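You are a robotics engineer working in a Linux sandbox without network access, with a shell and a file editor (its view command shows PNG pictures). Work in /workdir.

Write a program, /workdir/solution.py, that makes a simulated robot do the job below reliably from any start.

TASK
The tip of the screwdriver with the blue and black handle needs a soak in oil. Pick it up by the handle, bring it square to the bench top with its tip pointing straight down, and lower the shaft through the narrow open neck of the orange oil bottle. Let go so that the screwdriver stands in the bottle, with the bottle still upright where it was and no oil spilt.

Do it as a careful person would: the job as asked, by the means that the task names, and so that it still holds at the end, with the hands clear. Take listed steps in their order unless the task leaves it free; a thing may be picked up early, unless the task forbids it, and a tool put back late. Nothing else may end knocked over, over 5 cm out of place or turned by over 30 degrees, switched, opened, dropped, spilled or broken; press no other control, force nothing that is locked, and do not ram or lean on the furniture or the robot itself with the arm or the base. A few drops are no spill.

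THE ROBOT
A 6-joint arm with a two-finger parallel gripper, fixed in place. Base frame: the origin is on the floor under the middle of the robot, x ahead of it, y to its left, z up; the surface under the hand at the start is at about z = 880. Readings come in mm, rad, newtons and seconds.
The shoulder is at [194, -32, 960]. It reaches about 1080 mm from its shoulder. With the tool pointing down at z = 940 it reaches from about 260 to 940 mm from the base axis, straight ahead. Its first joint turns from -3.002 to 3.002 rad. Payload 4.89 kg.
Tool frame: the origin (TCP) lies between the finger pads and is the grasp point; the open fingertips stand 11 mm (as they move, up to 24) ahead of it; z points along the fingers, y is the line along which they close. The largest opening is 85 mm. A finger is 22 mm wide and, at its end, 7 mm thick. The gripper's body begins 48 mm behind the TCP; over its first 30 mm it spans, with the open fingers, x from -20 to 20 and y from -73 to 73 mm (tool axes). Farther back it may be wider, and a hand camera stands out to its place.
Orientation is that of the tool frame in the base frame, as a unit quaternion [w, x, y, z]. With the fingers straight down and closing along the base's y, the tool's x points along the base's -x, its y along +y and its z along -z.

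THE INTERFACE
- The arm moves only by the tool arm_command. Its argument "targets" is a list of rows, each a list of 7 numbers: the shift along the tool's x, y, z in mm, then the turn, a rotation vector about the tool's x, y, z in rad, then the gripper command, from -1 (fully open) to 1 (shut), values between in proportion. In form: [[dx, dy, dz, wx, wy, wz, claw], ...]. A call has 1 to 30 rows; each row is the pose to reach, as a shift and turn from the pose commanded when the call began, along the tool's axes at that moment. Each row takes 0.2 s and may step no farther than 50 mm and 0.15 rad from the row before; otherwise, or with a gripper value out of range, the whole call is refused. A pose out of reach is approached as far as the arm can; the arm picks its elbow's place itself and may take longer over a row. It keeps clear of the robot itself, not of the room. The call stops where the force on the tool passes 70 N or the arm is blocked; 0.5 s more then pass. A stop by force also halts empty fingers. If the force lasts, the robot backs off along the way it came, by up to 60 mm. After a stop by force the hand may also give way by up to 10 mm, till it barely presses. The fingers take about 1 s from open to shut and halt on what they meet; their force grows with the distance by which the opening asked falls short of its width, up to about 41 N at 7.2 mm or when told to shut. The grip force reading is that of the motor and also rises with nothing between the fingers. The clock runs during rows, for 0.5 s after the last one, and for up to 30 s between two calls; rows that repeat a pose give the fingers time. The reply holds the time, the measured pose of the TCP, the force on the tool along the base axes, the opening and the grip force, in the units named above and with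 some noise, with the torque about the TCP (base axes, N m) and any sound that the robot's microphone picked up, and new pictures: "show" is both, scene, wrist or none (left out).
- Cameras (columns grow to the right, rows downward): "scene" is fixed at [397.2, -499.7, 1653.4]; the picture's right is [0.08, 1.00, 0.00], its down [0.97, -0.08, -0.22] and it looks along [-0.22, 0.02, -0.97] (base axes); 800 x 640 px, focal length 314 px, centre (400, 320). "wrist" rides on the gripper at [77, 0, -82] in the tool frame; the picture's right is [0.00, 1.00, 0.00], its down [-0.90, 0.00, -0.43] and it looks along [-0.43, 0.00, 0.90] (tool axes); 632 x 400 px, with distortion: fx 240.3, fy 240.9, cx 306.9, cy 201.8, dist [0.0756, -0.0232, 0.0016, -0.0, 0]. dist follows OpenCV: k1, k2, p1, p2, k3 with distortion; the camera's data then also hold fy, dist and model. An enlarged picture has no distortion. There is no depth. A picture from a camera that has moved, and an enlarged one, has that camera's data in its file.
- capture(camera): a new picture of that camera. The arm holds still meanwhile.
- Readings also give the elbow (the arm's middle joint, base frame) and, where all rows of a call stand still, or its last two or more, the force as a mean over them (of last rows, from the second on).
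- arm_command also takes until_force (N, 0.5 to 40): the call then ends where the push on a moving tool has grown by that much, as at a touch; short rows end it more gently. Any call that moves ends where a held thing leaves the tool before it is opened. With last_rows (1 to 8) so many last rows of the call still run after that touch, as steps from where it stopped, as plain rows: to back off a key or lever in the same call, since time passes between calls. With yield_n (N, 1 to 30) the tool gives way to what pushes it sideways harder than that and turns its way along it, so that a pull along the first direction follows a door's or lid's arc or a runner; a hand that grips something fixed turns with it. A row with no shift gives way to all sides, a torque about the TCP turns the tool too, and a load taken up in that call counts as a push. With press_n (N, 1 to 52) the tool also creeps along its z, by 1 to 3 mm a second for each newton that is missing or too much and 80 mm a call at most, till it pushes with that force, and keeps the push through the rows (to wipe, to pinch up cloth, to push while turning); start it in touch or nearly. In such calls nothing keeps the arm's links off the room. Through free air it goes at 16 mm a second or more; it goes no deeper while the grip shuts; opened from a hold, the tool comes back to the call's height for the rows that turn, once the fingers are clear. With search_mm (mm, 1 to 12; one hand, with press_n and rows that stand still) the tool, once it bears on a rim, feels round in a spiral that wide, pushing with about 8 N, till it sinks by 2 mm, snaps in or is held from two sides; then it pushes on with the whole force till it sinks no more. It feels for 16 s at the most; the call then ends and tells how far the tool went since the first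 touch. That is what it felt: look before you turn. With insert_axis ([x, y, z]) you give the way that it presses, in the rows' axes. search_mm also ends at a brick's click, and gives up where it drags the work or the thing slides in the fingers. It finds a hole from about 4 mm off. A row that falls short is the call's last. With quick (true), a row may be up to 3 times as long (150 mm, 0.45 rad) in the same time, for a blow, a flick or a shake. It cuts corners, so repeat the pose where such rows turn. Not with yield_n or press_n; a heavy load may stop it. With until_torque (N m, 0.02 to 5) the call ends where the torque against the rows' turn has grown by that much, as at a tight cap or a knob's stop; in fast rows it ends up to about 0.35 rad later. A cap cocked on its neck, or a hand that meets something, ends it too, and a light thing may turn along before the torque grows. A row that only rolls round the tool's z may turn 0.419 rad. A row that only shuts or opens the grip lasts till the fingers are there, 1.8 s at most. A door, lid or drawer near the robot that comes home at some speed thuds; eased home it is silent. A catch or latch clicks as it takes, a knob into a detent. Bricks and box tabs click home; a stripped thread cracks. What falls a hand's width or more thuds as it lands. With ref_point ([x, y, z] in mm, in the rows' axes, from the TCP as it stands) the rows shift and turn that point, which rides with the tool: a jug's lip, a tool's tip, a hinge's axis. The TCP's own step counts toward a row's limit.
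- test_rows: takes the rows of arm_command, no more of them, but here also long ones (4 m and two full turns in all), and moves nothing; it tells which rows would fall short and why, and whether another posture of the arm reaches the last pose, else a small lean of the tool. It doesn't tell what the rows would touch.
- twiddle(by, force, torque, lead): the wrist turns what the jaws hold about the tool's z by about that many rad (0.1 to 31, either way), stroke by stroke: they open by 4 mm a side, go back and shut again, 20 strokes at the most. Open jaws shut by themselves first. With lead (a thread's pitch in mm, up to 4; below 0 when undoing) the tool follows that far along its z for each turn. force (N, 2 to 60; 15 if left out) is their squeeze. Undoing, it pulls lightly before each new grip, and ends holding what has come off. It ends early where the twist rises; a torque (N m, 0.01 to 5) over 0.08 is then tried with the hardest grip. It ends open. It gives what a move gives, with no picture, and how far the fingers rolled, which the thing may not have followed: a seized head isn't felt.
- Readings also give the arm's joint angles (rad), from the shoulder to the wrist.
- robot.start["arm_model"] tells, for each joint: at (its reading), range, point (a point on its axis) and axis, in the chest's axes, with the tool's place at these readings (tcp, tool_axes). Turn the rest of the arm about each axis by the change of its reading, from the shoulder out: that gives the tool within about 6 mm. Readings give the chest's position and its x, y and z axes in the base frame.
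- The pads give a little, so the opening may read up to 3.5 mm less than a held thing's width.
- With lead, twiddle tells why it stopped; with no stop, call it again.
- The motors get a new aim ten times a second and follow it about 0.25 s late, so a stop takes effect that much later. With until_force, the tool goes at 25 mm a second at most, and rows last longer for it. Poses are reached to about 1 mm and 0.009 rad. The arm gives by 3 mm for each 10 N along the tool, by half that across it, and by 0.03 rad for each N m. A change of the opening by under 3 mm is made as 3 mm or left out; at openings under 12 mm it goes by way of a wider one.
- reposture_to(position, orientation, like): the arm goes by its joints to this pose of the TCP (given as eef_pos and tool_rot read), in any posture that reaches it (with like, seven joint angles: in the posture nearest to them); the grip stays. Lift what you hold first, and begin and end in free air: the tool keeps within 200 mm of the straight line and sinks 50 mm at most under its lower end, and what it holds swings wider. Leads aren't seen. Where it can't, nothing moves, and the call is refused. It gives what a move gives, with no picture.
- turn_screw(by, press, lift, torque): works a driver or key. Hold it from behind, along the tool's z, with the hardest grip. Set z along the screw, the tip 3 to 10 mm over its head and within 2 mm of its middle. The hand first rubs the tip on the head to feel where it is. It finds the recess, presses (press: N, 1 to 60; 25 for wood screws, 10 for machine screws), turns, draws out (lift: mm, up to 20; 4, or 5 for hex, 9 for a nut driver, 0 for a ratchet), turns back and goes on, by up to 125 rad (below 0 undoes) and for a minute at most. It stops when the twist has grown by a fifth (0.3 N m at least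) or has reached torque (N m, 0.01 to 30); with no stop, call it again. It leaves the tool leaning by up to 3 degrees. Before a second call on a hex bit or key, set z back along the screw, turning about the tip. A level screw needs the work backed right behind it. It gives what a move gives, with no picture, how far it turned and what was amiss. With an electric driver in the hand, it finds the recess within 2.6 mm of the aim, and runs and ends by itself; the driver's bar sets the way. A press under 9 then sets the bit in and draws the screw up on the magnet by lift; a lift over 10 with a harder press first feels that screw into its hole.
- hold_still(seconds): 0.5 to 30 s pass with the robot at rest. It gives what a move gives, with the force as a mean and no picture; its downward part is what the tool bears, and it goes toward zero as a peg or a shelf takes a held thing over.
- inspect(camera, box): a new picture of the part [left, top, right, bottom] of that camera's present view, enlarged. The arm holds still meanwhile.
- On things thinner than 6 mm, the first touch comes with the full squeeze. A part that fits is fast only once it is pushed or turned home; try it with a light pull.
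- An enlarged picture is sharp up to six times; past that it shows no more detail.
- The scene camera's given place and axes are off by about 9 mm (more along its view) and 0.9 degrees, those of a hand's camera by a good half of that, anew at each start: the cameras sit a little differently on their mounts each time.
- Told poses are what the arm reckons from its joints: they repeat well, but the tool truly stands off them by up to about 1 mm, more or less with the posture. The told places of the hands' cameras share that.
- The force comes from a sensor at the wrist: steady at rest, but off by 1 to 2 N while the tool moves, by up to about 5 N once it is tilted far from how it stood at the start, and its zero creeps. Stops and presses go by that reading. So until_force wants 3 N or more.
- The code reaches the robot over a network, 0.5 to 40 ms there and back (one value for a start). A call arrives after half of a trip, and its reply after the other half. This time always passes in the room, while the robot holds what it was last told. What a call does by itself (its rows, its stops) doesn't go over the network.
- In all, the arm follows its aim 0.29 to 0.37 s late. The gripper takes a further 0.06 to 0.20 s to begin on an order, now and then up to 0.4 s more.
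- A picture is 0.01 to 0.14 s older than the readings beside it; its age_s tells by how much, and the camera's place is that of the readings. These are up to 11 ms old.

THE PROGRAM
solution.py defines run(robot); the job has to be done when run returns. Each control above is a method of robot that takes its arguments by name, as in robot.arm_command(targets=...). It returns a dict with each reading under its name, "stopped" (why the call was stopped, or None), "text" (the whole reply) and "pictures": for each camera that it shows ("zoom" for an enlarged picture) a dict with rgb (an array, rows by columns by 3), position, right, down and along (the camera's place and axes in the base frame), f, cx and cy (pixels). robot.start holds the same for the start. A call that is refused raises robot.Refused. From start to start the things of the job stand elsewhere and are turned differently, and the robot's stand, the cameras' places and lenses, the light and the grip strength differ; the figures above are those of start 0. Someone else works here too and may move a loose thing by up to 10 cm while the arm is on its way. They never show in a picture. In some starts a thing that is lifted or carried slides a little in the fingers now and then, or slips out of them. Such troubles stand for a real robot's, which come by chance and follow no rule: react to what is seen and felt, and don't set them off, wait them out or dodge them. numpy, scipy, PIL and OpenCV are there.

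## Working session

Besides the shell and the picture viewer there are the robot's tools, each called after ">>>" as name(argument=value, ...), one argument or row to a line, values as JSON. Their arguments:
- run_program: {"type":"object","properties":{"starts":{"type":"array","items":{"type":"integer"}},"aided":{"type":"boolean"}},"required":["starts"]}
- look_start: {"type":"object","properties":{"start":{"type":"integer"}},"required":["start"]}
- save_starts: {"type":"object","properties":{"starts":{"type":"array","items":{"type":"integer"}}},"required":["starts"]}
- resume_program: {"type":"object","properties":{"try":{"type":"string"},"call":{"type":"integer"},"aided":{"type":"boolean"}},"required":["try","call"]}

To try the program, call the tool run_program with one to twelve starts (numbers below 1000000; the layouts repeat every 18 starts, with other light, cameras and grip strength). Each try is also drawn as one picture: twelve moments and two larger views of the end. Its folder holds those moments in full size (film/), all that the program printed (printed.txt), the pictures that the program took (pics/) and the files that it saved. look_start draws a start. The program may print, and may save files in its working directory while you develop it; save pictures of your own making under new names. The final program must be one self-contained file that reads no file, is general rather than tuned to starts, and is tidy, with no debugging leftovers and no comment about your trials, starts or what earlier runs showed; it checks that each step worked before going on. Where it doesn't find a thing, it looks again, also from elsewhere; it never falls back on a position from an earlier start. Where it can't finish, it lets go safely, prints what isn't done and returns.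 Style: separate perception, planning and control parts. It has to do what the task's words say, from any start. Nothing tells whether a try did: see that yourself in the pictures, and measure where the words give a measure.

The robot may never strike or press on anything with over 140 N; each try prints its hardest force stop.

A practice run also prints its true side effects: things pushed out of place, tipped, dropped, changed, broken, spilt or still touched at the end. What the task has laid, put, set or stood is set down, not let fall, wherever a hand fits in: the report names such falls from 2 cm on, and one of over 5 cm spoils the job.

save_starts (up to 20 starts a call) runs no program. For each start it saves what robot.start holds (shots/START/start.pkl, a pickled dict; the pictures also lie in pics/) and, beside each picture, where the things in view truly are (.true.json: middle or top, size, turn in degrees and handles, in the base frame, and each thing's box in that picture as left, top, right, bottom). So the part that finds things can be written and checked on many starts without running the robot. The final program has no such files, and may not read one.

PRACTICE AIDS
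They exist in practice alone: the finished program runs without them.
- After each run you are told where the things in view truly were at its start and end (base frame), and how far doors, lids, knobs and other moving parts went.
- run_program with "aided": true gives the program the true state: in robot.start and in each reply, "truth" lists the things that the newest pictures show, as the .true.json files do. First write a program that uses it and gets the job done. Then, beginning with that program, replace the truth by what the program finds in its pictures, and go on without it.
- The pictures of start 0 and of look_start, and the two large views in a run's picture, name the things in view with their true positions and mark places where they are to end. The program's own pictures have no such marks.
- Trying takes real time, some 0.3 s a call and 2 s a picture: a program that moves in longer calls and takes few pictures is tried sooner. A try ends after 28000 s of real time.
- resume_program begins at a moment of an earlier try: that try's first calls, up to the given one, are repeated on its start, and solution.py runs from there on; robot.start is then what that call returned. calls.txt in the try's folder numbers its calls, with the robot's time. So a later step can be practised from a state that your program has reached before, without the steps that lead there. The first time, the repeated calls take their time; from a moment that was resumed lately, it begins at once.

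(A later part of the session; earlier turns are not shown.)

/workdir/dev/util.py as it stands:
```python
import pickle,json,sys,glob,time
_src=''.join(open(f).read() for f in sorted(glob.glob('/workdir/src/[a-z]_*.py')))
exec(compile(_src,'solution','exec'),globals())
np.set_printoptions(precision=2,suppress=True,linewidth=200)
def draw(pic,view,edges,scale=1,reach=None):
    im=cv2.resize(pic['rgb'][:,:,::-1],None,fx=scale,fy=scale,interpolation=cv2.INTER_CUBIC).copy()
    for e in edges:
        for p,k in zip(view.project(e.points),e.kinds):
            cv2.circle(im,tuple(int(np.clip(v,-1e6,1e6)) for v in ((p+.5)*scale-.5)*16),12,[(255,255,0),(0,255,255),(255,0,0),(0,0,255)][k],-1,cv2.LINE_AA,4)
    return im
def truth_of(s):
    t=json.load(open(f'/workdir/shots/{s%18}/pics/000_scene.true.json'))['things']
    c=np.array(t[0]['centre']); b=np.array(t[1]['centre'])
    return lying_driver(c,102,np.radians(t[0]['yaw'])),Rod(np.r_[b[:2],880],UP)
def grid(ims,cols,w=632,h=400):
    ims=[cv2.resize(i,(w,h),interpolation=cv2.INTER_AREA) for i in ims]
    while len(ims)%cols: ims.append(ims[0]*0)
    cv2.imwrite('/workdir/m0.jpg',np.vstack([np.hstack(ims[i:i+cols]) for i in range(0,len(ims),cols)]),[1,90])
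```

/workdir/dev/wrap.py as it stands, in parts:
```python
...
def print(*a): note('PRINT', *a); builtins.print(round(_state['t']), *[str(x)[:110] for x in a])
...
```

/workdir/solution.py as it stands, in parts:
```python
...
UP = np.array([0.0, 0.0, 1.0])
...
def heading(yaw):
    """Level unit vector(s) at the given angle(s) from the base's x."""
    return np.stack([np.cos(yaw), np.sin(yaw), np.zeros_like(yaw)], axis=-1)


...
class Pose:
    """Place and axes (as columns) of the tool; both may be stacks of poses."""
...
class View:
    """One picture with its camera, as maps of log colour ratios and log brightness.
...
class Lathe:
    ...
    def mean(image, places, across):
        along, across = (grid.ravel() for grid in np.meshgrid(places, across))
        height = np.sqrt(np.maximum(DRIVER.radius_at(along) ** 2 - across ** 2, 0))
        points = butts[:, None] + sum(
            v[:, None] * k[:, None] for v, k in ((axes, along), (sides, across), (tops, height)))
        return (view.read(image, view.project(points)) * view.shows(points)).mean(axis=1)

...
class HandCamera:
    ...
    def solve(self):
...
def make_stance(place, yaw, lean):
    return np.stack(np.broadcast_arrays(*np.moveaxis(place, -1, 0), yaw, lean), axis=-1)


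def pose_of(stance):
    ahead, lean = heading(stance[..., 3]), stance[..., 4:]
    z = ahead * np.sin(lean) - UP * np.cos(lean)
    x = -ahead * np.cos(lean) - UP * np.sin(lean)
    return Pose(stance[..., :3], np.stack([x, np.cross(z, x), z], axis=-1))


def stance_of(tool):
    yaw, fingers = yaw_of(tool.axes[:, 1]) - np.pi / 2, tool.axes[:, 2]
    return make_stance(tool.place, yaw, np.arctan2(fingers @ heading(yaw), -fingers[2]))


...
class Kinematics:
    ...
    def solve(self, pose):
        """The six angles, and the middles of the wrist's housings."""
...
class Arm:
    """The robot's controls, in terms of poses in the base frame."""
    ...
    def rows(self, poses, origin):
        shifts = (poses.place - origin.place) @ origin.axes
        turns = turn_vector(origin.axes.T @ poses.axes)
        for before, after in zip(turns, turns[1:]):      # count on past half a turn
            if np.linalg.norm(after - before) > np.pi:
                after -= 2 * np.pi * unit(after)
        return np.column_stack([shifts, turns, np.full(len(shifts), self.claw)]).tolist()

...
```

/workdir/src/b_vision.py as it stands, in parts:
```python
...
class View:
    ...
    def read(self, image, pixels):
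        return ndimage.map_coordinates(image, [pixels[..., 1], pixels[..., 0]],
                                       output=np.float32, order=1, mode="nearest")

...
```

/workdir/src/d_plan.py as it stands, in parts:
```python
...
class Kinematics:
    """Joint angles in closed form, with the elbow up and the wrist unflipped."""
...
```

```bash
cd /workdir; cut -c1-300 runs/013_start14/notes.txt | grep -v '^   #.*rows=[0-9]* .*open 85' | head -120
```

```text
survey
   test_rows would fall short: row 16, 17, 18, 19 (row 16: the arm would meet the robot's body; short by 6.0 mm and 0.052 rad; no clear posture reaches the last pose from here; it does with the tool turned by [0.175, 0.175, 0.052] rad about the base axes)
 take_in mount [  4.1  -0.7 -11. ] [-0.   0.5 -0.2] driver (array([ 111.9, -462.5,  894.5]), -22) ([[112.0, -462.0, 895.0]], -22.0, 0) bottle [ 317.  -287.5  879.3] [315.0, -288.0, 927.0]
 pick (15, 62, 10, False, True) 0.05s
approach
 pick (15, 62, 10, False, True) 0.04s
   #17 t=11.7 rows=1 [120.0, -482.0, 1310.4] open 62.4 F [0.0, 0.7, 0.1]  
   #20 t=15.2 rows=14 [113.2, -463.4, 1036.0] open 62.4 F [-1.3, -0.9, 1.0]  
 take_in mount [  4.4  -0.8 -10.9] [-0.1  0.5 -0.2] driver (array([ 113. , -461.7,  894. ]), -24) ([[112.0, -462.0, 895.0]], -22.0, 0) bottle [ 319.  -286.5  878. ] [315.0, -288.0, 927.0]
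 pick (15, 62, 10, False, True) 0.05s
grasp
   #23 t=17.5 rows=4 [113.8, -462.2, 946.5] open 62.4 F [-1.5, -0.3, 0.3]  
   #25 t=21.2 rows=16 [112.5, -462.6, 900.3] open 62.4 F [-1.4, -0.9, 1.7] stopped in row 15: the force on the tool changed by as much as was ask 
   #26 t=22.1 rows=1 [113.4, -461.9, 905.2] open 62.4 F [-1.4, 0.0, 0.6]  
   #28 t=23.8 rows=2 [113.4, -461.7, 905.4] open 33.6 F [-0.9, 0.2, 0.4]  
  routes_to_bottle 15 (array([ 113.4, -461.7,  937. ,   -0.4,    0.3]), array([ 327.9, -284.6, 1156.2,    0.3,   -1.2]), 'zmax', np.float64(1156.0)) 0.04s
   #31 t=25.5 rows=14 [275.5, -501.8, 1025.2] open 0.0 F [0.2, 0.3, -0.4] stopped in row 6: the held thing left the tool; the commanded pose is  
PRINT Starting over: the screwdriver slipped out of the fingers.
clear_hand
   #32 t=27.6 rows=7 [275.6, -500.9, 1310.3] open 0.0 F [0.6, 0.1, -1.0]  
survey
 take_in mount [  4.4  -0.7 -10.6] [-0.   0.5 -0.2] driver (array([ 169.8, -469.7,  894.7]), -22) ([[171.0, -469.0, 897.0]], -20.0, 43) bottle [ 317.5 -287.6  879.4] [315.0, -288.0, 927.0]
 pick (15, 62, 10, False, True) 0.05s
approach
 pick (15, 62, 10, False, True) 0.04s
   #49 t=39.9 rows=1 [160.4, -479.8, 1310.1] open 62.4 F [-0.6, 0.5, 0.6]  
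   #52 t=43.4 rows=14 [170.1, -469.9, 1036.1] open 62.4 F [-1.5, -0.7, 0.4]  
 take_in mount [  4.4  -0.7 -10.6] [-0.   0.5 -0.2] driver (array([ 171.6, -469.9,  894.8]), -22) ([[171.0, -469.0, 897.0]], -20.0, 43) bottle [ 317.5 -287.2  878.5] [315.0, -288.0, 927.0]
 pick (15, 62, 10, False, True) 0.05s
grasp
   #55 t=45.5 rows=4 [172.0, -470.3, 946.5] open 62.4 F [-2.1, 0.3, 1.2]  
   #57 t=49.2 rows=16 [172.3, -470.8, 899.9] open 62.4 F [-1.4, -0.1, 0.6] stopped in row 16: the force on the tool changed by as much as was ask 
   #58 t=50.1 rows=1 [171.3, -469.4, 905.0] open 62.4 F [-1.6, -0.3, 0.4]  
   #60 t=51.8 rows=2 [171.3, -469.5, 905.2] open 33.6 F [-1.2, -0.1, 0.9]  
  routes_to_bottle 15 (array([ 171.3, -469.5,  936.5,   -0.4,    0.3]), array([ 327.7, -286.3, 1157. ,    0.1,   -1.2]), 'zmax', np.float64(1157.0)) 0.04s
   #63 t=55.2 rows=13 [328.3, -286.7, 1158.1] open 32.3 F [3.9, 0.0, -2.6]  
insert
     fit_held_driver 0.88
     fit_bottle_past_driver 0.42
 sight False held [ 4.7 -0.3  8.2] [19.7 -0.3] (array([ 3. , -0.1,  8.9]), 87) tip-mouth [-3.2  4.  27.3] tilt 0.8 bottle [ 320.7 -293.6  880. ] [315.0, -288.0, 927.0] 0.24s
  routes_to_bottle 17 (array([ 328.3, -286.7, 1158.1,    0.1,   -1.2]), array([ 329.7, -291.2, 1154.9,    0.1,   -1.2]), 'zmax', np.float64(1158.0)) 0.04s
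   #70 t=56.4 rows=1 [329.4, -291.0, 1153.8] open 32.3 F [3.5, 0.3, -2.3]  
     fit_held_driver 0.9
     fit_bottle_past_driver 0.44
 sight False held [ 4.7 -0.5  7.9] [19.7 -0.2] (array([3.4, 0.2, 8.8]), 87) tip-mouth [-0.2  0.9 23.1] tilt 0.0 bottle [ 320.6 -293.5  880. ] [315.0, -288.0, 927.0] 0.23s
  routes_to_bottle 17 (array([ 329.4, -291. , 1154.7,    0.1,   -1.2]), array([ 329.4, -291.3, 1154.7,    0.1,   -1.2]), 'zmax', np.float64(1155.0)) 0.04s
   #77 t=57.7 rows=1 [329.1, -292.1, 1155.0] open 32.3 F [3.9, 0.4, -3.4]  
     fit_held_driver 0.87
     fit_bottle_past_driver 0.43
 sight False held [ 4.2 -0.5  7.9] [19.8 -0.3] (array([3.1, 0.3, 8.6]), 87) tip-mouth [-0.6 -1.3 23.8] tilt 0.4 bottle [ 320.7 -293.6  880. ] [315.0, -288.0, 927.0] 0.23s
  routes_to_bottle 17 (array([ 329.1, -292.1, 1155.2,    0.1,   -1.2]), array([ 329.3, -291.2, 1155.2,    0.1,   -1.2]), 'zmax', np.float64(1155.0)) 0.04s
   #84 t=58.9 rows=1 [329.1, -291.1, 1155.4] open 32.3 F [3.2, 0.3, -2.6]  
     fit_held_driver 0.88
     fit_bottle_past_driver 0.44
 sight False held [ 4.5 -0.4  7.6] [19.7 -0.3] (array([2.7, 0.3, 8.7]), 87) tip-mouth [ 0.   0.2 24.6] tilt 0.2 bottle [ 320.6 -293.4  880. ] [315.0, -288.0, 927.0] 0.21s
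  routes_to_bottle 17 (array([ 329.1, -291.1, 1155.4,    0.1,   -1.2]), array([ 329. , -290.9, 1154.8,    0.1,   -1.2]), 'zmax', np.float64(1155.0)) 0.04s
   #91 t=60.2 rows=1 [329.1, -291.0, 1155.4] open 32.3 F [3.6, 0.2, -2.6]  
     fit_held_driver 0.86
     fit_bottle_past_driver 0.43
 sight False held [ 4.5 -0.5  7.6] [19.7 -0.3] (array([2.7, 0.2, 8.8]), 87) tip-mouth [-0.1  0.1 24.6] tilt 0.2 bottle [ 320.6 -293.4  880. ] [315.0, -288.0, 927.0] 0.21s
  routes_to_bottle 17 (array([ 329.1, -291. , 1155.4,    0.1,   -1.2]), array([ 329. , -291. , 1154.8,    0.1,   -1.2]), 'zmax', np.float64(1155.0)) 0.04s
   #98 t=61.4 rows=1 [329.2, -291.1, 1154.4] open 32.3 F [4.1, 0.8, -2.6]  
     fit_held_driver 0.9
     fit_bottle_past_driver 0.43
 sight False held [ 4.4 -0.4  7.9] [19.7 -0.2] (array([2.7, 0.3, 8.8]), 87) tip-mouth [-0.1  0.4 23.3] tilt 0.2 bottle [ 320.6 -293.5  880. ] [315.0, -288.0, 927.0] 0.22s
  routes_to_bottle 17 (array([ 329.2, -291.1, 1155.1,    0.1,   -1.2]), array([ 329.3, -291.4, 1155.1,    0.1,   -1.2]), 'zmax', np.float64(1155.0)) 0.04s
   #105 t=62.7 rows=1 [329.4, -291.0, 1155.3] open 32.3 F [4.6, 0.6, -2.9]  
     fit_held_driver 0.87
     fit_bottle_past_driver 0.44
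 sight False held [ 4.4 -0.5  8.2] [19.7 -0.2] (array([2.9, 0.2, 9. ]), 87) tip-mouth [-0.2  0.3 24.1] tilt 0.2 bottle [ 320.6 -293.5  880. ] [315.0, -288.0, 927.0] 0.21s
  routes_to_bottle 17 (array([ 329.4, -291. , 1155.3,    0.1,   -1.2]), array([ 329.6, -291.2, 1155.2,    0.1,   -1.2]), 'zmax', np.float64(1155.0)) 0.04s
   #112 t=63.9 rows=1 [329.4, -290.9, 1155.2] open 32.3 F [4.8, 0.6, -3.4]  
PRINT Starting over: the tip doesn't find the way into the bottle.
clear_hand
lay_down
  routes_to_free_spot 26 (array([ 329.4, -290.9, 1155.2,    0.1,   -1.2]), array([ 329.4, -410.9,  931.1,    0. ,    0.3]), 'zmax', np.float64(1155.0)) 0.08s
   #115 t=67.1 rows=12 [330.0, -412.4, 932.1] open 32.3 F [-0.8, -0.2, -0.1]  
   #116 t=70.0 rows=13 [329.8, -412.8, 906.0] open 32.3 F [-0.7, -0.6, 0.9] stopped in row 12: the force on the tool changed by as much as was ask 
   #117 t=70.9 rows=1 [329.6, -412.6, 907.3] open 32.3 F [-0.7, -0.3, 0.1]  
   #118 t=72.0 rows=1 [329.6, -412.6, 907.4] open 41.9 F [-1.4, 0.1, 1.2]  
   #119 t=73.2 rows=1 [329.6, -412.6, 907.4] open 62.1 F [-1.4, 0.2, 0.9]  
   #120 t=75.7 rows=9 [330.4, -411.8, 1310.3] open 62.1 F [-1.1, 0.1, 0.4]  
survey
 take_in mount [  4.4  -0.7 -10.6] [-0.   0.5 -0.2] driver (array([ 328.7, -417.3,  894.8]), 0) ([[329.0, -417.0, 897.0]], 3.0, 43) bottle [ 314.9 -288.7  879.3] [315.0, -288.0, 927.0]
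 pick (15, 62, 10, False, True) 0.06s
approach
 pick (15, 62, 10, False, True) 0.04s
   #137 t=87.1 rows=1 [256.3, -448.6, 1309.2] open 62.1 F [0.1, -0.4, 0.7]  
   #140 t=91.0 rows=16 [329.8, -415.9, 1036.3] open 62.1 F [-1.6, -0.4, 0.2]  
 take_in mount [  4.4  -0.7 -10.6] [-0.   0.5 -0.2] driver (array([ 329.4, -417.2,  894.7]), 0) ([[329.0, -417.0, 897.0]], 3.0, 43) bottle [ 314.8 -289.1  879.1] [315.0, -288.0, 927.0]
 pick (15, 62, 10, False, True) 0.05s
grasp
   #143 t=93.0 rows=4 [329.9, -417.9, 946.4] open 62.1 F [-1.0, -0.2, 0.0]  
   #145 t=96.8 rows=16 [330.0, -416.9, 900.0] open 62.1 F [-1.8, -0.9, 1.1] stopped in row 16: the force on the tool changed by as much as was ask 
   #146 t=97.7 rows=1 [330.3, -416.7, 905.1] open 62.1 F [-1.0, -0.7, -0.7]  
   #148 t=99.4 rows=2 [330.3, -416.7, 905.2] open 33.6 F [-1.3, 0.1, -0.7]  
  routes_to_bottle 17 (array([ 330.3, -416.7, 1018.5,    0. ,    0.3]), array([ 325.5, -288.8, 1155.6,    0. ,   -1.2]), 'zmax', np.float64(1156.0)) 0.04s
   #151 t=100.9 rows=15 [377.7, -401.6, 1024.0] open 0.0 F [0.1, -0.3, -0.3] stopped in row 4: the held thing left the tool; the commanded pose is  
PRINT Starting over: the screwdriver slipped out of the fingers.
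clear_hand
   #152 t=103.0 rows=7 [377.5, -400.6, 1310.4] open 0.0 F [-0.7, 0.1, -0.3]  
survey
 take_in mount [  4.4  -0.7 -10.6] [-0.   0.5 -0.2] driver (array([ 321.6, -451. ,  894.6]), 2) ([[322.0, -450.0, 895.0]], 1.0, 22) bottle [ 315.7 -290.6  879.6] [315.0, -288.0, 927.0]
 pick (15, 62, 10, False, True) 0.05s
approach
 pick (15, 62, 10, False, True) 0.04s
   #169 t=115.0 rows=1 [256.8, -480.1, 1309.6] open 62.4 F [-0.2, 0.7, -0.6]  
   #172 t=118.9 rows=16 [321.4, -451.8, 1035.9] open 62.4 F [-1.5, -0.3, 0.7]  
 take_in mount [  4.4  -0.7 -10.6] [-0.   0.5 -0.2] driver (array([ 321.9, -450.6,  894.3]), 2) ([[322.0, -450.0, 895.0]], 1.0, 22) bottle [ 315.  -289.5  879. ] [315.0, -288.0, 927.0]
 pick (15, 62, 10, False, True) 0.06s
grasp
   #175 t=121.0 rows=4 [322.8, -450.5, 946.6] open 62.4 F [-0.7, -0.2, 1.2]  
   #177 t=124.6 rows=16 [321.8, -450.5, 900.1] open 62.4 F [-0.9, -0.3, 1.0] stopped in row 15: the force on the tool changed by as much as was ask 
   #178 t=125.5 rows=1 [322.7, -450.4, 904.9] open 62.4 F [-0.7, -0.1, 0.4]  
   #180 t=127.4 rows=2 [322.7, -450.6, 905.0] open 33.6 F [-1.4, -0.4, 0.6]  
  routes_to_bottle 16 (array([ 322.7, -450.6, 1016.5,    0. ,    0.3]), array([ 326.4, -289.3, 1156. ,    0.1,   -1.2]), 'zmax', np.float64(1156.0)) 0.04s
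   #183 t=131.1 rows=14 [326.5, -288.6, 1156.4] open 33.6 F [4.2, -0.5, -3.1]  
insert
     fit_held_driver 0.78
     fit_bottle_past_driver 0.39
```

```bash
cd /workdir; cut -c1-300 runs/013_start15/notes.txt | head -60; echo ....; cut -c1-300 runs/013_start16/notes.txt | head -24; echo ....;  cut -c1-300 runs/013_start5/notes.txt | tail -22
```

```text
survey
   #5 t=3.1 rows=9 [432.7, -288.8, 1310.0] open 85.1 F [-0.1, 0.2, -0.5]  
   #9 t=5.6 rows=9 [325.8, -401.8, 1309.8] open 85.1 F [-0.4, 0.5, 0.2]  
   test_rows would fall short: row 15, 16, 17, 18, 19 (row 15: the arm would meet the robot's body; short by 7.0 mm and 0.052 rad; another posture of the arm reaches the last pose)
   test_rows would fall short: row 17, 18, 19 (row 17: the arm would meet the robot's body; short by 4.0 mm and 0.017 rad; another posture of the arm reaches the last pose)
   #15 t=8.0 rows=8 [156.8, -472.5, 1309.1] open 85.1 F [0.1, -0.1, 0.2]  
 take_in mount [-8.3  0.5 11.9] [-0.2  0.5 -0.1] driver (array([ 144.4, -398.7,  894.2]), -30) ([[146.0, -400.0, 895.0]], -30.0, 0) bottle [ 445.  -270.7  879.4] [443.0, -273.0, 927.0]
 pick (15, 62, 10, False, True) 0.05s
approach
 pick (15, 62, 10, False, True) 0.03s
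   #18 t=10.9 rows=1 [157.1, -472.3, 1309.2] open 62.5 F [0.4, 0.0, 0.4]  
   #21 t=14.1 rows=13 [144.7, -399.2, 1036.1] open 62.5 F [-0.4, -1.3, -0.2]  
 take_in mount [-7.9  0.5 11.7] [-0.2  0.4 -0.1] driver (array([ 145.5, -398.5,  894. ]), -32) ([[146.0, -400.0, 895.0]], -30.0, 0) bottle [ 446.9 -271.7  878.4] [443.0, -273.0, 927.0]
 pick (15, 62, 10, False, True) 0.04s
grasp
   #24 t=16.3 rows=4 [145.5, -398.2, 946.9] open 62.5 F [-0.3, -0.3, -0.1]  
   #26 t=18.4 rows=16 [146.3, -398.8, 917.3] open 62.5 F [-0.5, -0.2, 0.3]  
PRINT Starting over: the fingertips didn't come down on the bench beside the handle.
clear_hand
   #27 t=20.4 rows=9 [146.5, -399.7, 1214.6] open 62.5 F [-0.2, -0.9, -0.1]  
   #28 t=21.6 rows=1 [146.6, -399.8, 1214.6] open 85.1 F [-0.2, -1.2, -0.5]  
survey
   #33 t=24.5 rows=9 [447.9, -287.2, 1309.9] open 85.1 F [-0.6, 0.0, -0.4]  
   #37 t=27.0 rows=9 [318.5, -383.8, 1309.5] open 85.1 F [-0.1, 0.3, -0.3]  
   test_rows would fall short: row 16, 17, 18, 19 (row 16: the arm would meet the robot's body; short by 11.0 mm and 0.087 rad; another posture of the arm reaches the last pose)
   #42 t=29.4 rows=9 [160.2, -447.7, 1310.9] open 85.1 F [0.5, 0.9, -0.3]  
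 take_in mount [-7.5  0.4 11.5] [-0.2  0.4 -0.1] driver (array([ 144.3, -398.7,  894.4]), -30) ([[146.0, -400.0, 895.0]], -30.0, 0) bottle [ 443.7 -271.9  879.1] [443.0, -273.0, 927.0]
 pick (15, 62, 10, False, True) 0.04s
approach
 pick (15, 62, 10, False, True) 0.03s
   #45 t=32.3 rows=1 [160.6, -447.9, 1310.7] open 62.5 F [0.0, -0.2, -0.5]  
   test_rows would fall short: row 2, 3, 4, 5, 6, 7, 8, 9, 10, 11, 12, 13, 14, 15, 16, 17, 18, 19 (row 2: the arm would meet the robot's body; short by 18.0 mm and 0.087 rad; another posture of the arm reaches the last pose)
PRINT Starting over: no route is in reach.
clear_hand
   #47 t=33.2 rows=1 [160.5, -447.9, 1310.7] open 62.5 F [0.0, -0.2, -0.5]  
   #48 t=34.4 rows=1 [160.6, -447.9, 1310.7] open 85.1 F [-0.1, 0.3, -0.6]  
survey
   #53 t=38.9 rows=17 [448.5, -288.7, 1309.6] open 85.1 F [-0.1, -0.3, -0.1]  
   #57 t=41.5 rows=10 [320.1, -415.8, 1310.6] open 85.1 F [0.6, 1.1, -0.5]  
   test_rows would fall short: row 16, 17, 18, 19 (row 16: the arm would meet the robot's body; short by 9.0 mm and 0.07 rad; another posture of the arm reaches the last pose)
   #62 t=43.7 rows=8 [161.5, -448.9, 1309.3] open 85.1 F [0.1, 0.4, 0.2]  
 take_in mount [-7.5  0.4 11.5] [-0.2  0.4 -0.1] driver (array([ 143.8, -398. ,  894.3]), -30) ([[146.0, -400.0, 895.0]], -30.0, 0) bottle [ 441.7 -272.7  879.4] [443.0, -273.0, 927.0]
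 pick (15, 62, 10, False, True) 0.04s
approach
 pick (15, 62, 10, False, True) 0.03s
   #65 t=46.5 rows=1 [161.3, -447.7, 1309.4] open 62.5 F [0.0, 0.4, 0.0]  
   #68 t=49.7 rows=13 [145.3, -398.6, 1035.9] open 62.5 F [-0.3, -0.4, 0.0]  
 take_in mount [-7.5  0.4 11.5] [-0.2  0.4 -0.1] driver (array([ 145.2, -398.3,  894. ]), -32) ([[146.0, -400.0, 895.0]], -30.0, 0) bottle [ 447.4 -270.8  878.5] [443.0, -273.0, 927.0]
 pick (15, 62, 10, False, True) 0.04s
grasp
   #71 t=51.7 rows=4 [144.9, -398.2, 949.4] open 62.5 F [-0.1, -0.7, 0.1]  
   #73 t=52.5 rows=16 [145.0, -398.2, 949.1] open 62.5 F [-0.4, -0.6, 0.0]  
PRINT Starting over: the fingertips didn't come down on the bench beside the handle.
clear_hand
   #74 t=54.5 rows=9 [145.2, -398.0, 1214.5] open 62.5 F [-0.1, -0.8, -0.2]  
   #75 t=55.8 rows=1 [145.3, -398.1, 1214.4] open 85.1 F [-0.2, -0.7, -0.3]  
survey
   #80 t=58.7 rows=9 [448.1, -256.2, 1309.7] open 85.1 F [-0.5, 0.3, -0.6]  
   #84 t=61.3 rows=10 [319.0, -383.9, 1310.9] open 85.1 F [0.4, 1.1, -0.3]  
   test_rows would fall short: row 16, 17, 18, 19 (row 16: the arm would meet the robot's body; short by 11.0 mm and 0.087 rad; another posture of the arm reaches the last pose)
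....
survey
   #5 t=2.5 rows=5 [489.1, -361.8, 1309.9] open 85.1 F [-0.5, 0.0, -0.4]  
   #9 t=5.3 rows=10 [287.5, -537.4, 1310.1] open 85.1 F [0.0, -0.3, 0.1]  
   #13 t=8.2 rows=10 [31.4, -583.3, 1310.9] open 85.1 F [0.3, -0.5, 0.3]  
 take_in mount [ 6.4 -0.9  3.9] [ 0.1  0.1 -0.2] driver (array([  35. , -570.9,  894.5]), -81) ([[35.0, -573.0, 895.0]], -81.0, 0) bottle [ 479.9 -359.4  879.4] [481.0, -365.0, 927.0]
 pick (12, 62, -8, True, False) 0.11s
approach
 pick (12, 62, -8, True, False) 0.10s
   #16 t=11.1 rows=1 [31.6, -583.2, 1311.1] open 62.3 F [-0.3, -0.4, 0.4]  
PRINT Starting over: no route is in reach.
clear_hand
   #17 t=11.9 rows=1 [31.6, -583.2, 1311.1] open 62.3 F [-0.1, -0.3, 0.4]  
   #18 t=13.1 rows=1 [31.6, -583.2, 1311.1] open 85.1 F [0.1, -0.4, 0.5]  
survey
   #23 t=18.1 rows=20 [479.1, -381.2, 1308.1] open 85.1 F [-0.8, 0.7, 0.4]  
   #27 t=20.9 rows=10 [288.2, -544.5, 1307.9] open 85.1 F [0.0, 0.2, 0.5]  
   #31 t=23.3 rows=9 [95.1, -575.3, 1309.8] open 85.1 F [0.0, -0.6, -0.1]  
 take_in mount [ 4.8 -0.3  2.1] [ 0.2  0.2 -0.4] driver (array([  35.7, -572.7,  894.5]), -81) ([[35.0, -573.0, 895.0]], -81.0, 0) bottle [ 482.1 -359.1  879.3] [481.0, -365.0, 927.0]
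 pick (12, 62, -8, True, False) 0.10s
approach
 pick (12, 62, -8, True, False) 0.10s
   #34 t=25.9 rows=1 [95.1, -576.0, 1309.6] open 62.3 F [0.0, -0.3, 0.2]  
   #37 t=29.7 rows=16 [37.0, -573.1, 1036.6] open 62.3 F [-0.2, -0.1, 0.6]  
 take_in mount [ 4.8 -0.3  2.1] [ 0.2  0.2 -0.4] driver (array([  32.9, -572.2,  893.8]), -82) ([[35.0, -573.0, 895.0]], -81.0, 0) bottle None [481.0, -365.0, 927.0]
....
   #61 t=54.0 rows=16 [93.0, -579.0, 900.3] open 62.5 F [-0.5, 0.6, 1.5] stopped in row 15: the force on the tool changed by as much as was ask 
   #62 t=54.9 rows=1 [92.9, -579.2, 905.5] open 62.5 F [0.0, 0.2, 0.7]  
   #64 t=56.7 rows=2 [92.9, -579.3, 905.6] open 33.7 F [0.0, 0.0, 1.0]  
  routes_to_bottle 8 (array([  92.9, -579.3,  936.4,    0.7,    0.3]), array([ 585.8, -315.9, 1156.3,    1.8,   -1.2]), 'zmax', np.float64(1156.0)) 0.02s
   #67 t=60.6 rows=16 [587.6, -317.5, 1154.7] open 33.3 F [0.3, -2.8, -0.2]  
insert
     fit_held_driver 0.76
     fit_bottle_past_driver 0.95
 sight True held [4.2 0.6 9.2] [18.9 -0.8] (array([2.6, 0.1, 9.5]), 86) tip-mouth [ 0.5  4.2 23.1] tilt 0.7 bottle [ 590.3 -330.   880. ] [591.0, -329.0, 927.0] 0.08s
lower_in
   #70 t=66.6 rows=30 [588.6, -320.7, 1043.7] open 33.3 F [1.0, -3.1, 1.9] stopped in row 27: the force on the tool changed by as much as was ask 
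  lower_in True
let_go
   #71 t=67.5 rows=1 [588.7, -321.5, 1044.5] open 33.3 F [0.2, -2.9, 0.5]  
   #72 t=69.1 rows=1 [588.6, -321.4, 1044.3] open 38.1 F [0.3, -2.8, 1.2]  
   #73 t=70.4 rows=1 [588.6, -321.3, 1044.3] open 45.9 F [0.2, -2.8, 1.1]  
   #74 t=71.6 rows=1 [588.6, -321.3, 1044.3] open 58.1 F [0.4, -3.0, 1.0]  
   #75 t=73.0 rows=1 [588.6, -321.3, 1044.3] open 84.7 F [0.3, -3.0, 1.3]  
   #76 t=75.3 rows=8 [567.8, -238.0, 1072.8] open 85.1 F [0.5, -3.2, 0.9]  
     fit_standing_driver 0.88
     fit_bottle_past_driver 0.85
PRINT The screwdriver stands in the bottle.
```

View /workdir/runs/013_start15/film.png

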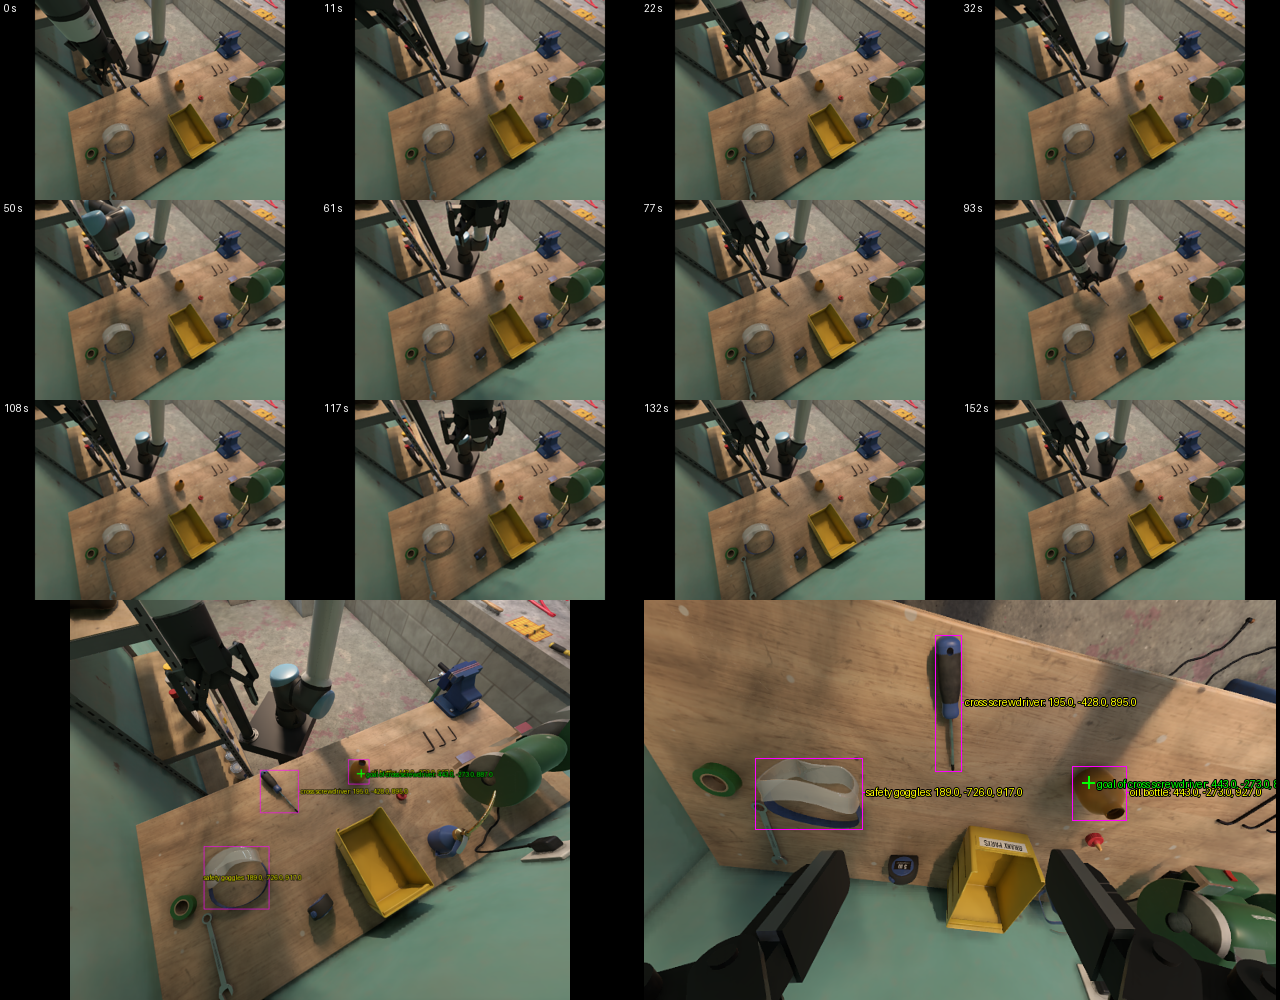

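```bash
cd /workdir; python - <<'E'
exec(open('dev/util.py').read())
st,L=pickle.load(open('runs/013_start15/trace.pkl','rb'))
for n,kw,r in L[:30]:
    if n=='arm_command': print(r['eef_pos'],r['joint angles'],r['elbow']); 
print(L[26][0], L[26][2].get('text'), L[27][2].get('text') if isinstance(L[27][2],dict) else '')
m=st['arm_model']; 
for k in m: print(k,m[k])
K=Kinematics(st); print(vars(K))
st,L=pickle.load(open('runs/013_start14/trace.pkl','rb'))
z=[r['pictures']['zoom'] for n,kw,r in L if n=='inspect']
st,L=pickle.load(open('runs/013_start5/trace.pkl','rb'))
w=[r['pictures']['wrist'] for n,kw,r in L if n=='capture' and kw['camera']=='wrist']
grid([z[0]['rgb'][...,::-1],z[-1]['rgb'][...,::-1],w[-1]['rgb'][...,::-1],w[-2]['rgb'][...,::-1]],2)
E
```

```text
[432.7, -288.8, 1310.0] [-0.852, 0.077, 0.0, 1.038, 1.025, 1.752, -1.082] [87.0, -20.2, 1383.8]
[325.8, -401.8, 1309.8] [-1.243, 0.169, 0.0, 0.902, 0.873, 1.618, -0.253] [90.0, -66.0, 1379.0]
[156.8, -472.5, 1309.1] [-1.662, 0.059, 0.0, 1.054, 1.051, 1.548, 0.307] [64.8, -26.0, 1384.1]
[157.1, -472.3, 1309.2] [-1.662, 0.059, 0.0, 1.056, 1.051, 1.55, 0.305] [64.8, -26.0, 1384.1]
[144.7, -399.2, 1036.1] [-1.861, -0.325, 0.0, 2.152, 1.89, 1.314, -1.33] [105.1, 128.0, 1363.1]
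[145.5, -398.2, 946.9] [-1.857, -0.227, 0.0, 2.335, 2.18, 1.318, -1.288] [94.0, 90.0, 1374.0]
[146.3, -398.8, 917.3] [-1.854, -0.169, 0.0, 2.384, 2.29, 1.319, -1.276] [87.0, 66.8, 1379.1]
[146.5, -399.7, 1214.6] [-1.852, -0.34, 0.0, 1.705, 1.443, 1.321, -1.272] [106.1, 134.0, 1361.1]
[146.6, -399.8, 1214.6] [-1.852, -0.339, 0.0, 1.705, 1.443, 1.321, -1.272] [106.1, 134.0, 1361.1]
arm_command t: 20.4
eef_pos: [146.5, -399.7, 1214.6]
tool_rot: [0.125, 0.278, 0.952, -0.037]
force: [-0.2, -0.9, -0.1]
torque: [0.12, -0.03, 0.03]
opening: 62.5
grip_force: 0.1
joint angles: [-1.852, -0.34, 0.0, 1.705, 1.443, 1.321, -1.272]
elbow: [106.1, 134.0, 1361.1]
out of reach, approached as far as the arm can: row 7 (row 7: the arm would meet the robot's body; short by 8.0 mm and 0.0 rad)
joints allow a turn about the tool's z of: [4.189, -1.745]
chest position: [-0.1, 0.1, 959.8]
chest axes: [[1.0, 0.0, 0.0], [0.0, 1.0, 0.0], [0.0, 0.0, 1.0]] t: 21.6
eef_pos: [146.6, -399.8, 1214.6]
tool_rot: [0.125, 0.278, 0.952, -0.037]
force: [-0.2, -1.2, -0.5]
mean force: [-0.17, -1.07, -0.29]
torque: [0.16, -0.04, 0.03]
opening: 85.1
grip_force: 0.0
joint angles: [-1.852, -0.339, 0.0, 1.705, 1.443, 1.321, -1.272]
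elbow: [106.1, 134.0, 1361.1]
joints allow a turn about the tool's z of: [4.189, -1.745]
chest position: [-0.1, 0.1, 959.8]
chest axes: [[1.0, 0.0, 0.0], [0.0, 1.0, 0.0], [0.0, 0.0, 1.0]]
at [-1.59453, 0.00698, 0.0, 1.37375, 1.38056, 1.5708, -1.59488]
range [[-2.96706, 2.96706], [-1.65806, 1.95477], [0.0, 0.0], [0.03491, 2.86234], [-1.15192, 4.76475], [-2.96706, 2.96706], [-3.05433, 3.05433]]
point [[60.0, 0.0, 0.0], [198.0, -3.3, 0.0], [198.0, -3.3, 0.0], [66.9, -3.2, 425.0], [57.8, -388.0, 499.1], [184.7, -391.0, 499.1], [182.4, -490.9, 399.0]]
axis [[0.0, 0.0, 1.0], [0.9997, -0.0238, 0.0], [0.0, 0.0, 0.0], [0.9997, -0.0238, 0.0], [-0.9997, 0.0238, 0.0], [0.0238, 0.9997, 0.0002], [0.0, 0.0002, -1.0]]
slides [False, False, False, False, False, False, False]
tcp [182.4, -490.9, 257.0]
tool_axes [[-1.0, -0.0003, 0.0], [-0.0003, 1.0, 0.0002], [0.0, 0.0002, -1.0]]
{'column': array([ 59.9 ,   0.12, 959.8 ]), 'shoulder_z': np.float64(959.8), 'hand_length': np.float64(242.08001999680334), 'side_offset': np.float64(134.04787374855158), 'upper_arm': np.float64(425.003652986237), 'forearm': np.float64(391.9688279468623), 'wrist_link': np.float64(99.95206946841965), 'zero': array([-0., -0.,  0.,  0., -0.,  0.]), 'low': array([-2.93, -0.7 ,  0.3 , -1.11,  0.45, -3.01]), 'high': array([2.93, 1.91, 2.6 , 4.72, 2.69, 3.01])}
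```

View /workdir/m0.jpg

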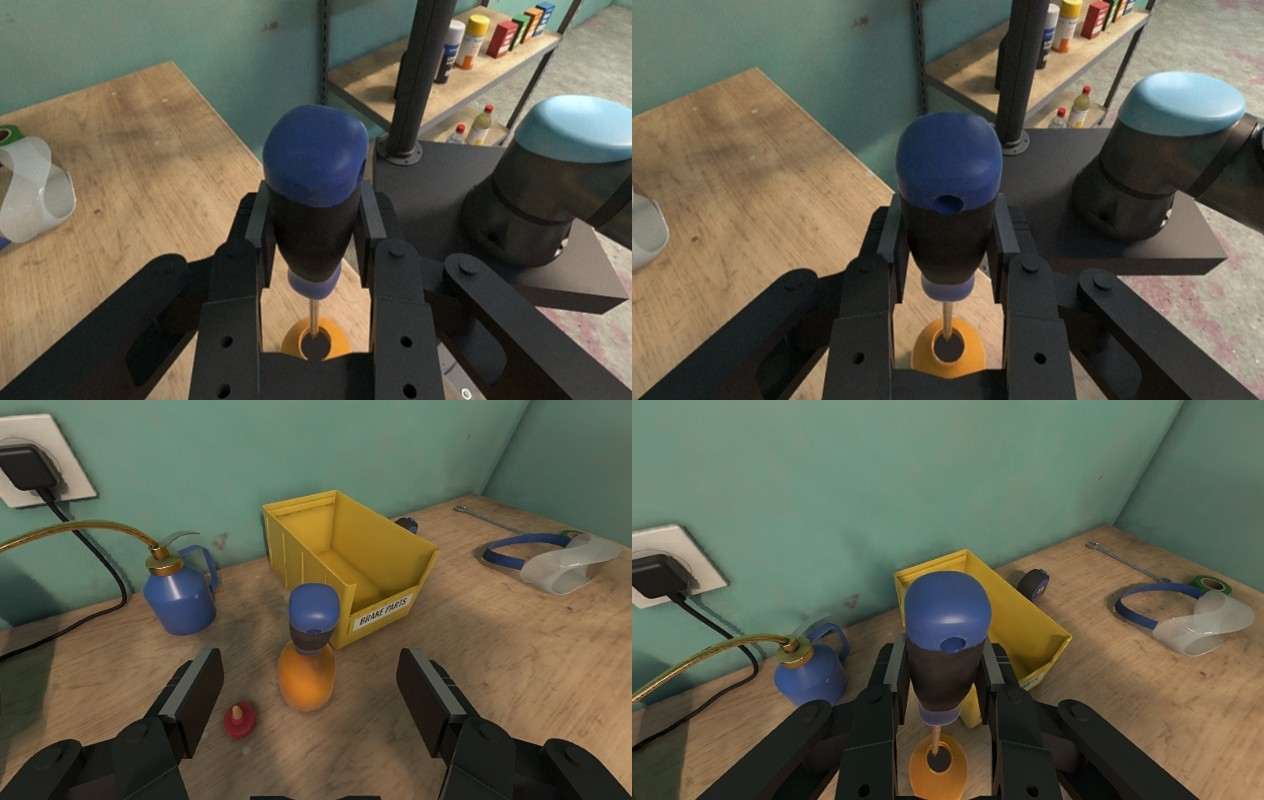

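```bash
cd /workdir; cat src/[a-z]_*.py > solution.py; cat >> solution.py <<'E'

import re
def run(robot):
    arm=Arm(robot); K=Kinematics(robot.start); here=stance_of(arm.tool)
    print('cam',robot.start['pictures']['scene']['position'],'q0',robot.start['joint angles'][0])
    for sign in (-1,1):
      for z in (905,1040,1160,1310):
        out=[]
        for r in (380,480,600,750):
            a=np.r_[-0.9,np.linspace(-1.15,-1.9,27)] if sign<0 else np.linspace(-0.9,2.5,28)
            st=make_stance(K.column*[1,1,0]+r*heading(a)+UP*z,a+0.8,0.0)
            if sign<0 or z==1040:
                rep=robot.test_rows(targets=arm.rows(pose_of(st),arm.tool))
                m=re.search(r'\(row (\d+): ([^;]*)',rep['text'])
                if m: q=K.solve(pose_of(st[int(m.group(1))-1]))[0]; out.append(f"{q[0]:.2f}/{q[1]:.2f}/{q[2]:.2f}"+('' if 'body' in m.group(2) else '*'))
                else: out.append('ok')
        if out: print(z,*out)
E
python - <<'E'
exec(open('dev/util.py').read())
import re
rays=[]
for d in sorted(glob.glob('runs/013_*')+glob.glob('runs/012_*')):
    st,L=pickle.load(open(d+'/trace.pkl','rb'))
    ms=re.findall(r'mount \[([^\]]*)\] \[([^\]]*)\]',open(d+'/notes.txt').read())
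    if not ms: continue
    e=np.r_[np.array(ms[-1][0].split(),float),np.radians(np.array(ms[-1][1].split(),float))]
    last=st; ims=[]
    for n,kw,r in L:
        if n in('map','route'): continue
        if 'eef_pos' in r: last=r
        if n=='capture' and kw['camera']=='wrist' and last['opening']>60: 
            p=r['pictures']['wrist']; ims.append(p['rgb'].mean(2)); lr=last; lp=p
    w,x,y,z=lr['tool_rot']; T=Pose(np.array(lr['eef_pos']),Rotation.from_quat([x,y,z,w]).as_matrix())
    v=View(lp,T.axes@e[:3],T.axes@e[3:]); c=int(v.centre[0])
    col=np.max(ims,axis=0)[:,c-8:c+8].mean(1); row=np.where(col>90)[0].max()+.5
    o=T.axes.T@(v.place-T.place); ray=T.axes.T@v.rays(np.array([[c,row]],float))[0]
    print(d,e[:3],row,o,ray[2]/-ray[0], 'z at x=0,-15,15:',[round(o[2]+ray[2]/ray[0]*(X-o[0]),1) for X in (0,-15,15)])
E
```

```text
runs/012_start1 [-5.8  1.2  3.9] 399.5 [ 72.12   1.87 -77.94] 0.48238857439574306 z at x=0,-15,15: [np.float64(-43.2), np.float64(-35.9), np.float64(-50.4)]
runs/012_start10 [2.6 1.9 3.8] 399.5 [ 79.93   2.22 -78.14] 0.4952048244019184 z at x=0,-15,15: [np.float64(-38.6), np.float64(-31.1), np.float64(-46.0)]
runs/012_start2 [-2.5  3.2 -1. ] 396.5 [ 75.34   3.77 -82.64] 0.512511023770016 z at x=0,-15,15: [np.float64(-44.0), np.float64(-36.3), np.float64(-51.7)]
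runs/012_start9 [-1.5  5.   9.6] 399.5 [ 76.19   4.87 -73.14] 0.49482456884709614 z at x=0,-15,15: [np.float64(-35.4), np.float64(-28.0), np.float64(-42.9)]
runs/013_start11 [ 3.   0.1 -7.3] 376.5 [ 80.69   0.74 -88.72] 0.5555607147283443 z at x=0,-15,15: [np.float64(-43.9), np.float64(-35.6), np.float64(-52.2)]
runs/013_start12 [-3.2 -4.   7.6] 399.5 [ 74.59  -4.42 -74.63] 0.4894598652302353 z at x=0,-15,15: [np.float64(-38.1), np.float64(-30.8), np.float64(-45.5)]
runs/013_start13 [-5.   3.  10.6] 399.5 [ 72.84   3.66 -71.09] 0.4910313192616462 z at x=0,-15,15: [np.float64(-35.3), np.float64(-28.0), np.float64(-42.7)]
runs/013_start14 [  4.4  -0.7 -10.6] 368.5 [ 82.09  -1.11 -92.98] 0.6067756882238777 z at x=0,-15,15: [np.float64(-43.2), np.float64(-34.1), np.float64(-52.3)]
runs/013_start15 [-7.5  0.4 11.5] 399.5 [ 69.62   0.66 -70.88] 0.5011910285715601 z at x=0,-15,15: [np.float64(-36.0), np.float64(-28.5), np.float64(-43.5)]
runs/013_start16 [ 4.8 -0.3  2.1] 399.5 [ 82.89  -0.95 -79.58] 0.4954551734601326 z at x=0,-15,15: [np.float64(-38.5), np.float64(-31.1), np.float64(-45.9)]
runs/013_start17 [-8.9 -1.8 13.1] 399.5 [ 68.85  -1.59 -68.59] 0.4892477507023876 z at x=0,-15,15: [np.float64(-34.9), np.float64(-27.6), np.float64(-42.2)]
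runs/013_start5 [ 1.  -2.2 -0.2] 399.5 [ 78.51  -2.28 -82.34] 0.485593398990634 z at x=0,-15,15: [np.float64(-44.2), np.float64(-36.9), np.float64(-51.5)]
runs/013_start8 [ 3.6  4.4 -3.7] 391.5 [ 81.08   4.55 -86.28] 0.5057894499517671 z at x=0,-15,15: [np.float64(-45.3), np.float64(-37.7), np.float64(-52.9)]
```

>>> run_program(
  starts=[15,0,26],
  aided=true,
)

```text
start 15: the program ran to its end; ended at 0 s after 20 calls; force stops 0; side effects: none; picture: runs/014_start15/film.png
truly, at the start (base frame, mm): cross screwdriver middle [195.0, -428.0, 895.0], turned -30.0 degrees; oil bottle middle [443.0, -273.0, 927.0], turned 118.0 degrees; safety goggles middle [189.0, -726.0, 917.0], turned -135.0 degrees
truly, at the end (base frame, mm): cross screwdriver middle [195.0, -428.0, 895.0], turned -30.0 degrees; oil bottle middle [443.0, -273.0, 927.0], turned 118.0 degrees; safety goggles middle [189.0, -726.0, 917.0], turned -135.0 degrees
cam [ 398.7 -645.5 1493.9] q0 -1.595
905 -1.86/-0.14/2.35 -2.01/0.11/2.10 -1.92/0.37/1.76 -2.02/0.69/1.24
1040 -1.89/-0.30/2.09 -2.01/-0.04/1.88 -1.95/0.25/1.56 -1.99/0.62/1.01
1160 -1.89/-0.32/1.79 -2.01/-0.07/1.60 -2.01/0.22/1.28 -2.02/0.66/0.63
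1310 -1.51/-0.22/1.32 -1.69/0.02/1.11 -1.92/0.34/0.72 -1.08/0.82/0.00*
1040 0.88/-0.30/2.09 2.09/-0.04/1.88 ok ok

start 0: the program ran to its end; ended at 0 s after 20 calls; force stops 0; side effects: none; picture: runs/014_start0/film.png
truly, at the start (base frame, mm): cross screwdriver middle [328.0, -517.0, 895.0], turned 119.0 degrees; oil bottle middle [507.0, -299.0, 927.0], turned 129.0 degrees; safety goggles middle [224.0, -691.0, 917.0], turned -135.0 degrees
truly, at the end (base frame, mm): cross screwdriver middle [328.0, -517.0, 895.0], turned 119.0 degrees; oil bottle middle [507.0, -299.0, 927.0], turned 129.0 degrees; safety goggles middle [224.0, -691.0, 917.0], turned -135.0 degrees
cam [ 397.2 -499.7 1653.4] q0 -1.805
905 -1.86/-0.14/2.35 -2.01/0.11/2.10 -1.92/0.37/1.76 -2.02/0.69/1.24
1040 -1.89/-0.30/2.09 -2.01/-0.04/1.88 -1.95/0.25/1.56 -1.99/0.62/1.01
1160 -1.89/-0.32/1.79 -2.01/-0.07/1.60 -2.01/0.22/1.28 -2.02/0.66/0.64
1310 -1.26/-0.22/1.32 -1.72/0.01/1.12 -1.92/0.34/0.72 -1.08/0.82/-0.00*
1040 0.88/-0.30/2.09 2.09/-0.04/1.88 ok ok

start 26: the program ran to its end; ended at 1 s after 20 calls; force stops 0; side effects: none; picture: runs/014_start26/film.png
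truly, at the start (base frame, mm): cross screwdriver middle [304.0, -385.0, 895.0], turned 26.0 degrees; oil bottle middle [734.0, -155.0, 927.0], turned 134.0 degrees; safety goggles middle [224.0, -691.0, 917.0], turned -135.0 degrees
truly, at the end (base frame, mm): cross screwdriver middle [304.0, -385.0, 895.0], turned 26.0 degrees; oil bottle middle [734.0, -155.0, 927.0], turned 134.0 degrees; safety goggles middle [224.0, -691.0, 917.0], turned -135.0 degrees
cam [ 400.7 -642.4 1655.7] q0 -1.628
905 -1.86/-0.14/2.35 -2.01/0.11/2.10 -1.92/0.37/1.76 -2.02/0.69/1.24
1040 -1.89/-0.30/2.09 -2.01/-0.04/1.88 -1.95/0.25/1.56 -1.99/0.62/1.01
1160 -1.89/-0.32/1.79 -2.01/-0.07/1.60 -2.01/0.22/1.28 -2.02/0.66/0.64
1310 -1.51/-0.22/1.32 -1.66/0.01/1.12 -1.92/0.34/0.72 -1.08/0.82/-0.00*
1040 0.88/-0.30/2.09 1.96/-0.04/1.88 ok ok
```

```bash
cd /workdir; python - <<'E'
import pickle,glob
for d in sorted(glob.glob('runs/013_*')):
    st,L=pickle.load(open(d+'/trace.pkl','rb'))
    T=[(r['t'],t) for n,kw,r in L if n not in('map','route') for t in (r.get('truth') or []) if t['name']=='cross screwdriver' and 't' in r]
    print(d,{k:v for k,v in T[-1][1].items() if k in('centre','size','tilt','handles','yaw')})
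    stops=[(r['eef_pos'][2],r['force']) for n,kw,r in L if n=='arm_command' and kw.get('until_force')==3.5]; print('    ',stops)
E
cat src/[a-z]_*.py > solution.py; cat >> solution.py <<'E'

import re, pickle
def run(robot):
    arm=Arm(robot); K=Kinematics(robot.start); out=[]
    for z in (905,1100):
      for tw,lean in ((0.8,0.0),(0.0,0.26),(2.0,0.26)):
        for r in (330,360,390,420,450,480,520,560,620,700):
            lo,hi=-1.0,-2.0
            for it in range(2):
                a=np.r_[-0.9,np.linspace(lo,hi,28)]
                st=make_stance(K.column*[1,1,0]+r*heading(a)+UP*z,a+tw,lean)
                rep=robot.test_rows(targets=arm.rows(pose_of(st),arm.tool))
                m=re.search(r'\(row (\d+): ([^;]*)',rep['text'])
                if not m: break
                k=int(m.group(1))-1; lo,hi=a[k-1],a[k]-0.01
            if m: out.append((st[k],m.group(2)))
    pickle.dump((robot.start,out),open('probe.pkl','wb'))
E
```

```text
runs/013_start11 {'centre': [442.0, -312.0, 986.0], 'size': [204.0, 34.0, 31.0], 'yaw': -119.0, 'tilt': 87, 'handles': [[444.0, -309.0, 1043.0]]}
     [(1042.8, [-0.1, 1.7, 0.5])]
runs/013_start12 {'centre': [356.0, -247.0, 986.0], 'size': [204.0, 34.0, 31.0], 'yaw': -68.0, 'tilt': 90, 'handles': [[355.0, -243.0, 1042.0]]}
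     [(1042.8, [-1.7, 4.2, 3.3])]
runs/013_start13 {'centre': [404.0, -206.0, 985.0], 'size': [204.0, 34.0, 31.0], 'yaw': 47.0, 'tilt': 93, 'handles': [[402.0, -208.0, 1042.0]]}
     [(1044.2, [0.5, 1.5, -0.1])]
runs/013_start14 {'centre': [328.0, -290.0, 985.0], 'size': [204.0, 34.0, 31.0], 'yaw': -174.0, 'tilt': 93, 'handles': [[330.0, -290.0, 1042.0]]}
     [(1042.4, [4.0, 0.5, -0.7])]
runs/013_start15 {'centre': [195.0, -428.0, 895.0], 'size': [204.0, 34.0, 31.0], 'yaw': -30.0, 'tilt': 0, 'handles': [[146.0, -400.0, 895.0]]}
     []
runs/013_start16 {'centre': [483.0, -374.0, 986.0], 'size': [204.0, 34.0, 31.0], 'yaw': -178.0, 'tilt': 88, 'handles': [[486.0, -374.0, 1043.0]]}
     [(1043.2, [-0.1, -1.8, 3.1])]
runs/013_start17 {'centre': [481.0, -268.0, 986.0], 'size': [204.0, 34.0, 31.0], 'yaw': -29.0, 'tilt': 91, 'handles': [[479.0, -266.0, 1042.0]]}
     [(1043.0, [1.8, -0.2, -3.2])]
runs/013_start5 {'centre': [588.0, -316.0, 979.0], 'size': [204.0, 34.0, 31.0], 'yaw': -71.0, 'tilt': 107, 'handles': [[582.0, -300.0, 1033.0]]}
     [(1043.7, [1.0, -3.1, 1.9])]
runs/013_start8 {'centre': [730.0, -143.0, 985.0], 'size': [204.0, 34.0, 31.0], 'yaw': -112.0, 'tilt': 93, 'handles': [[732.0, -140.0, 1042.0]]}
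     [(1042.5, [-2.6, -2.2, 4.5])]
```

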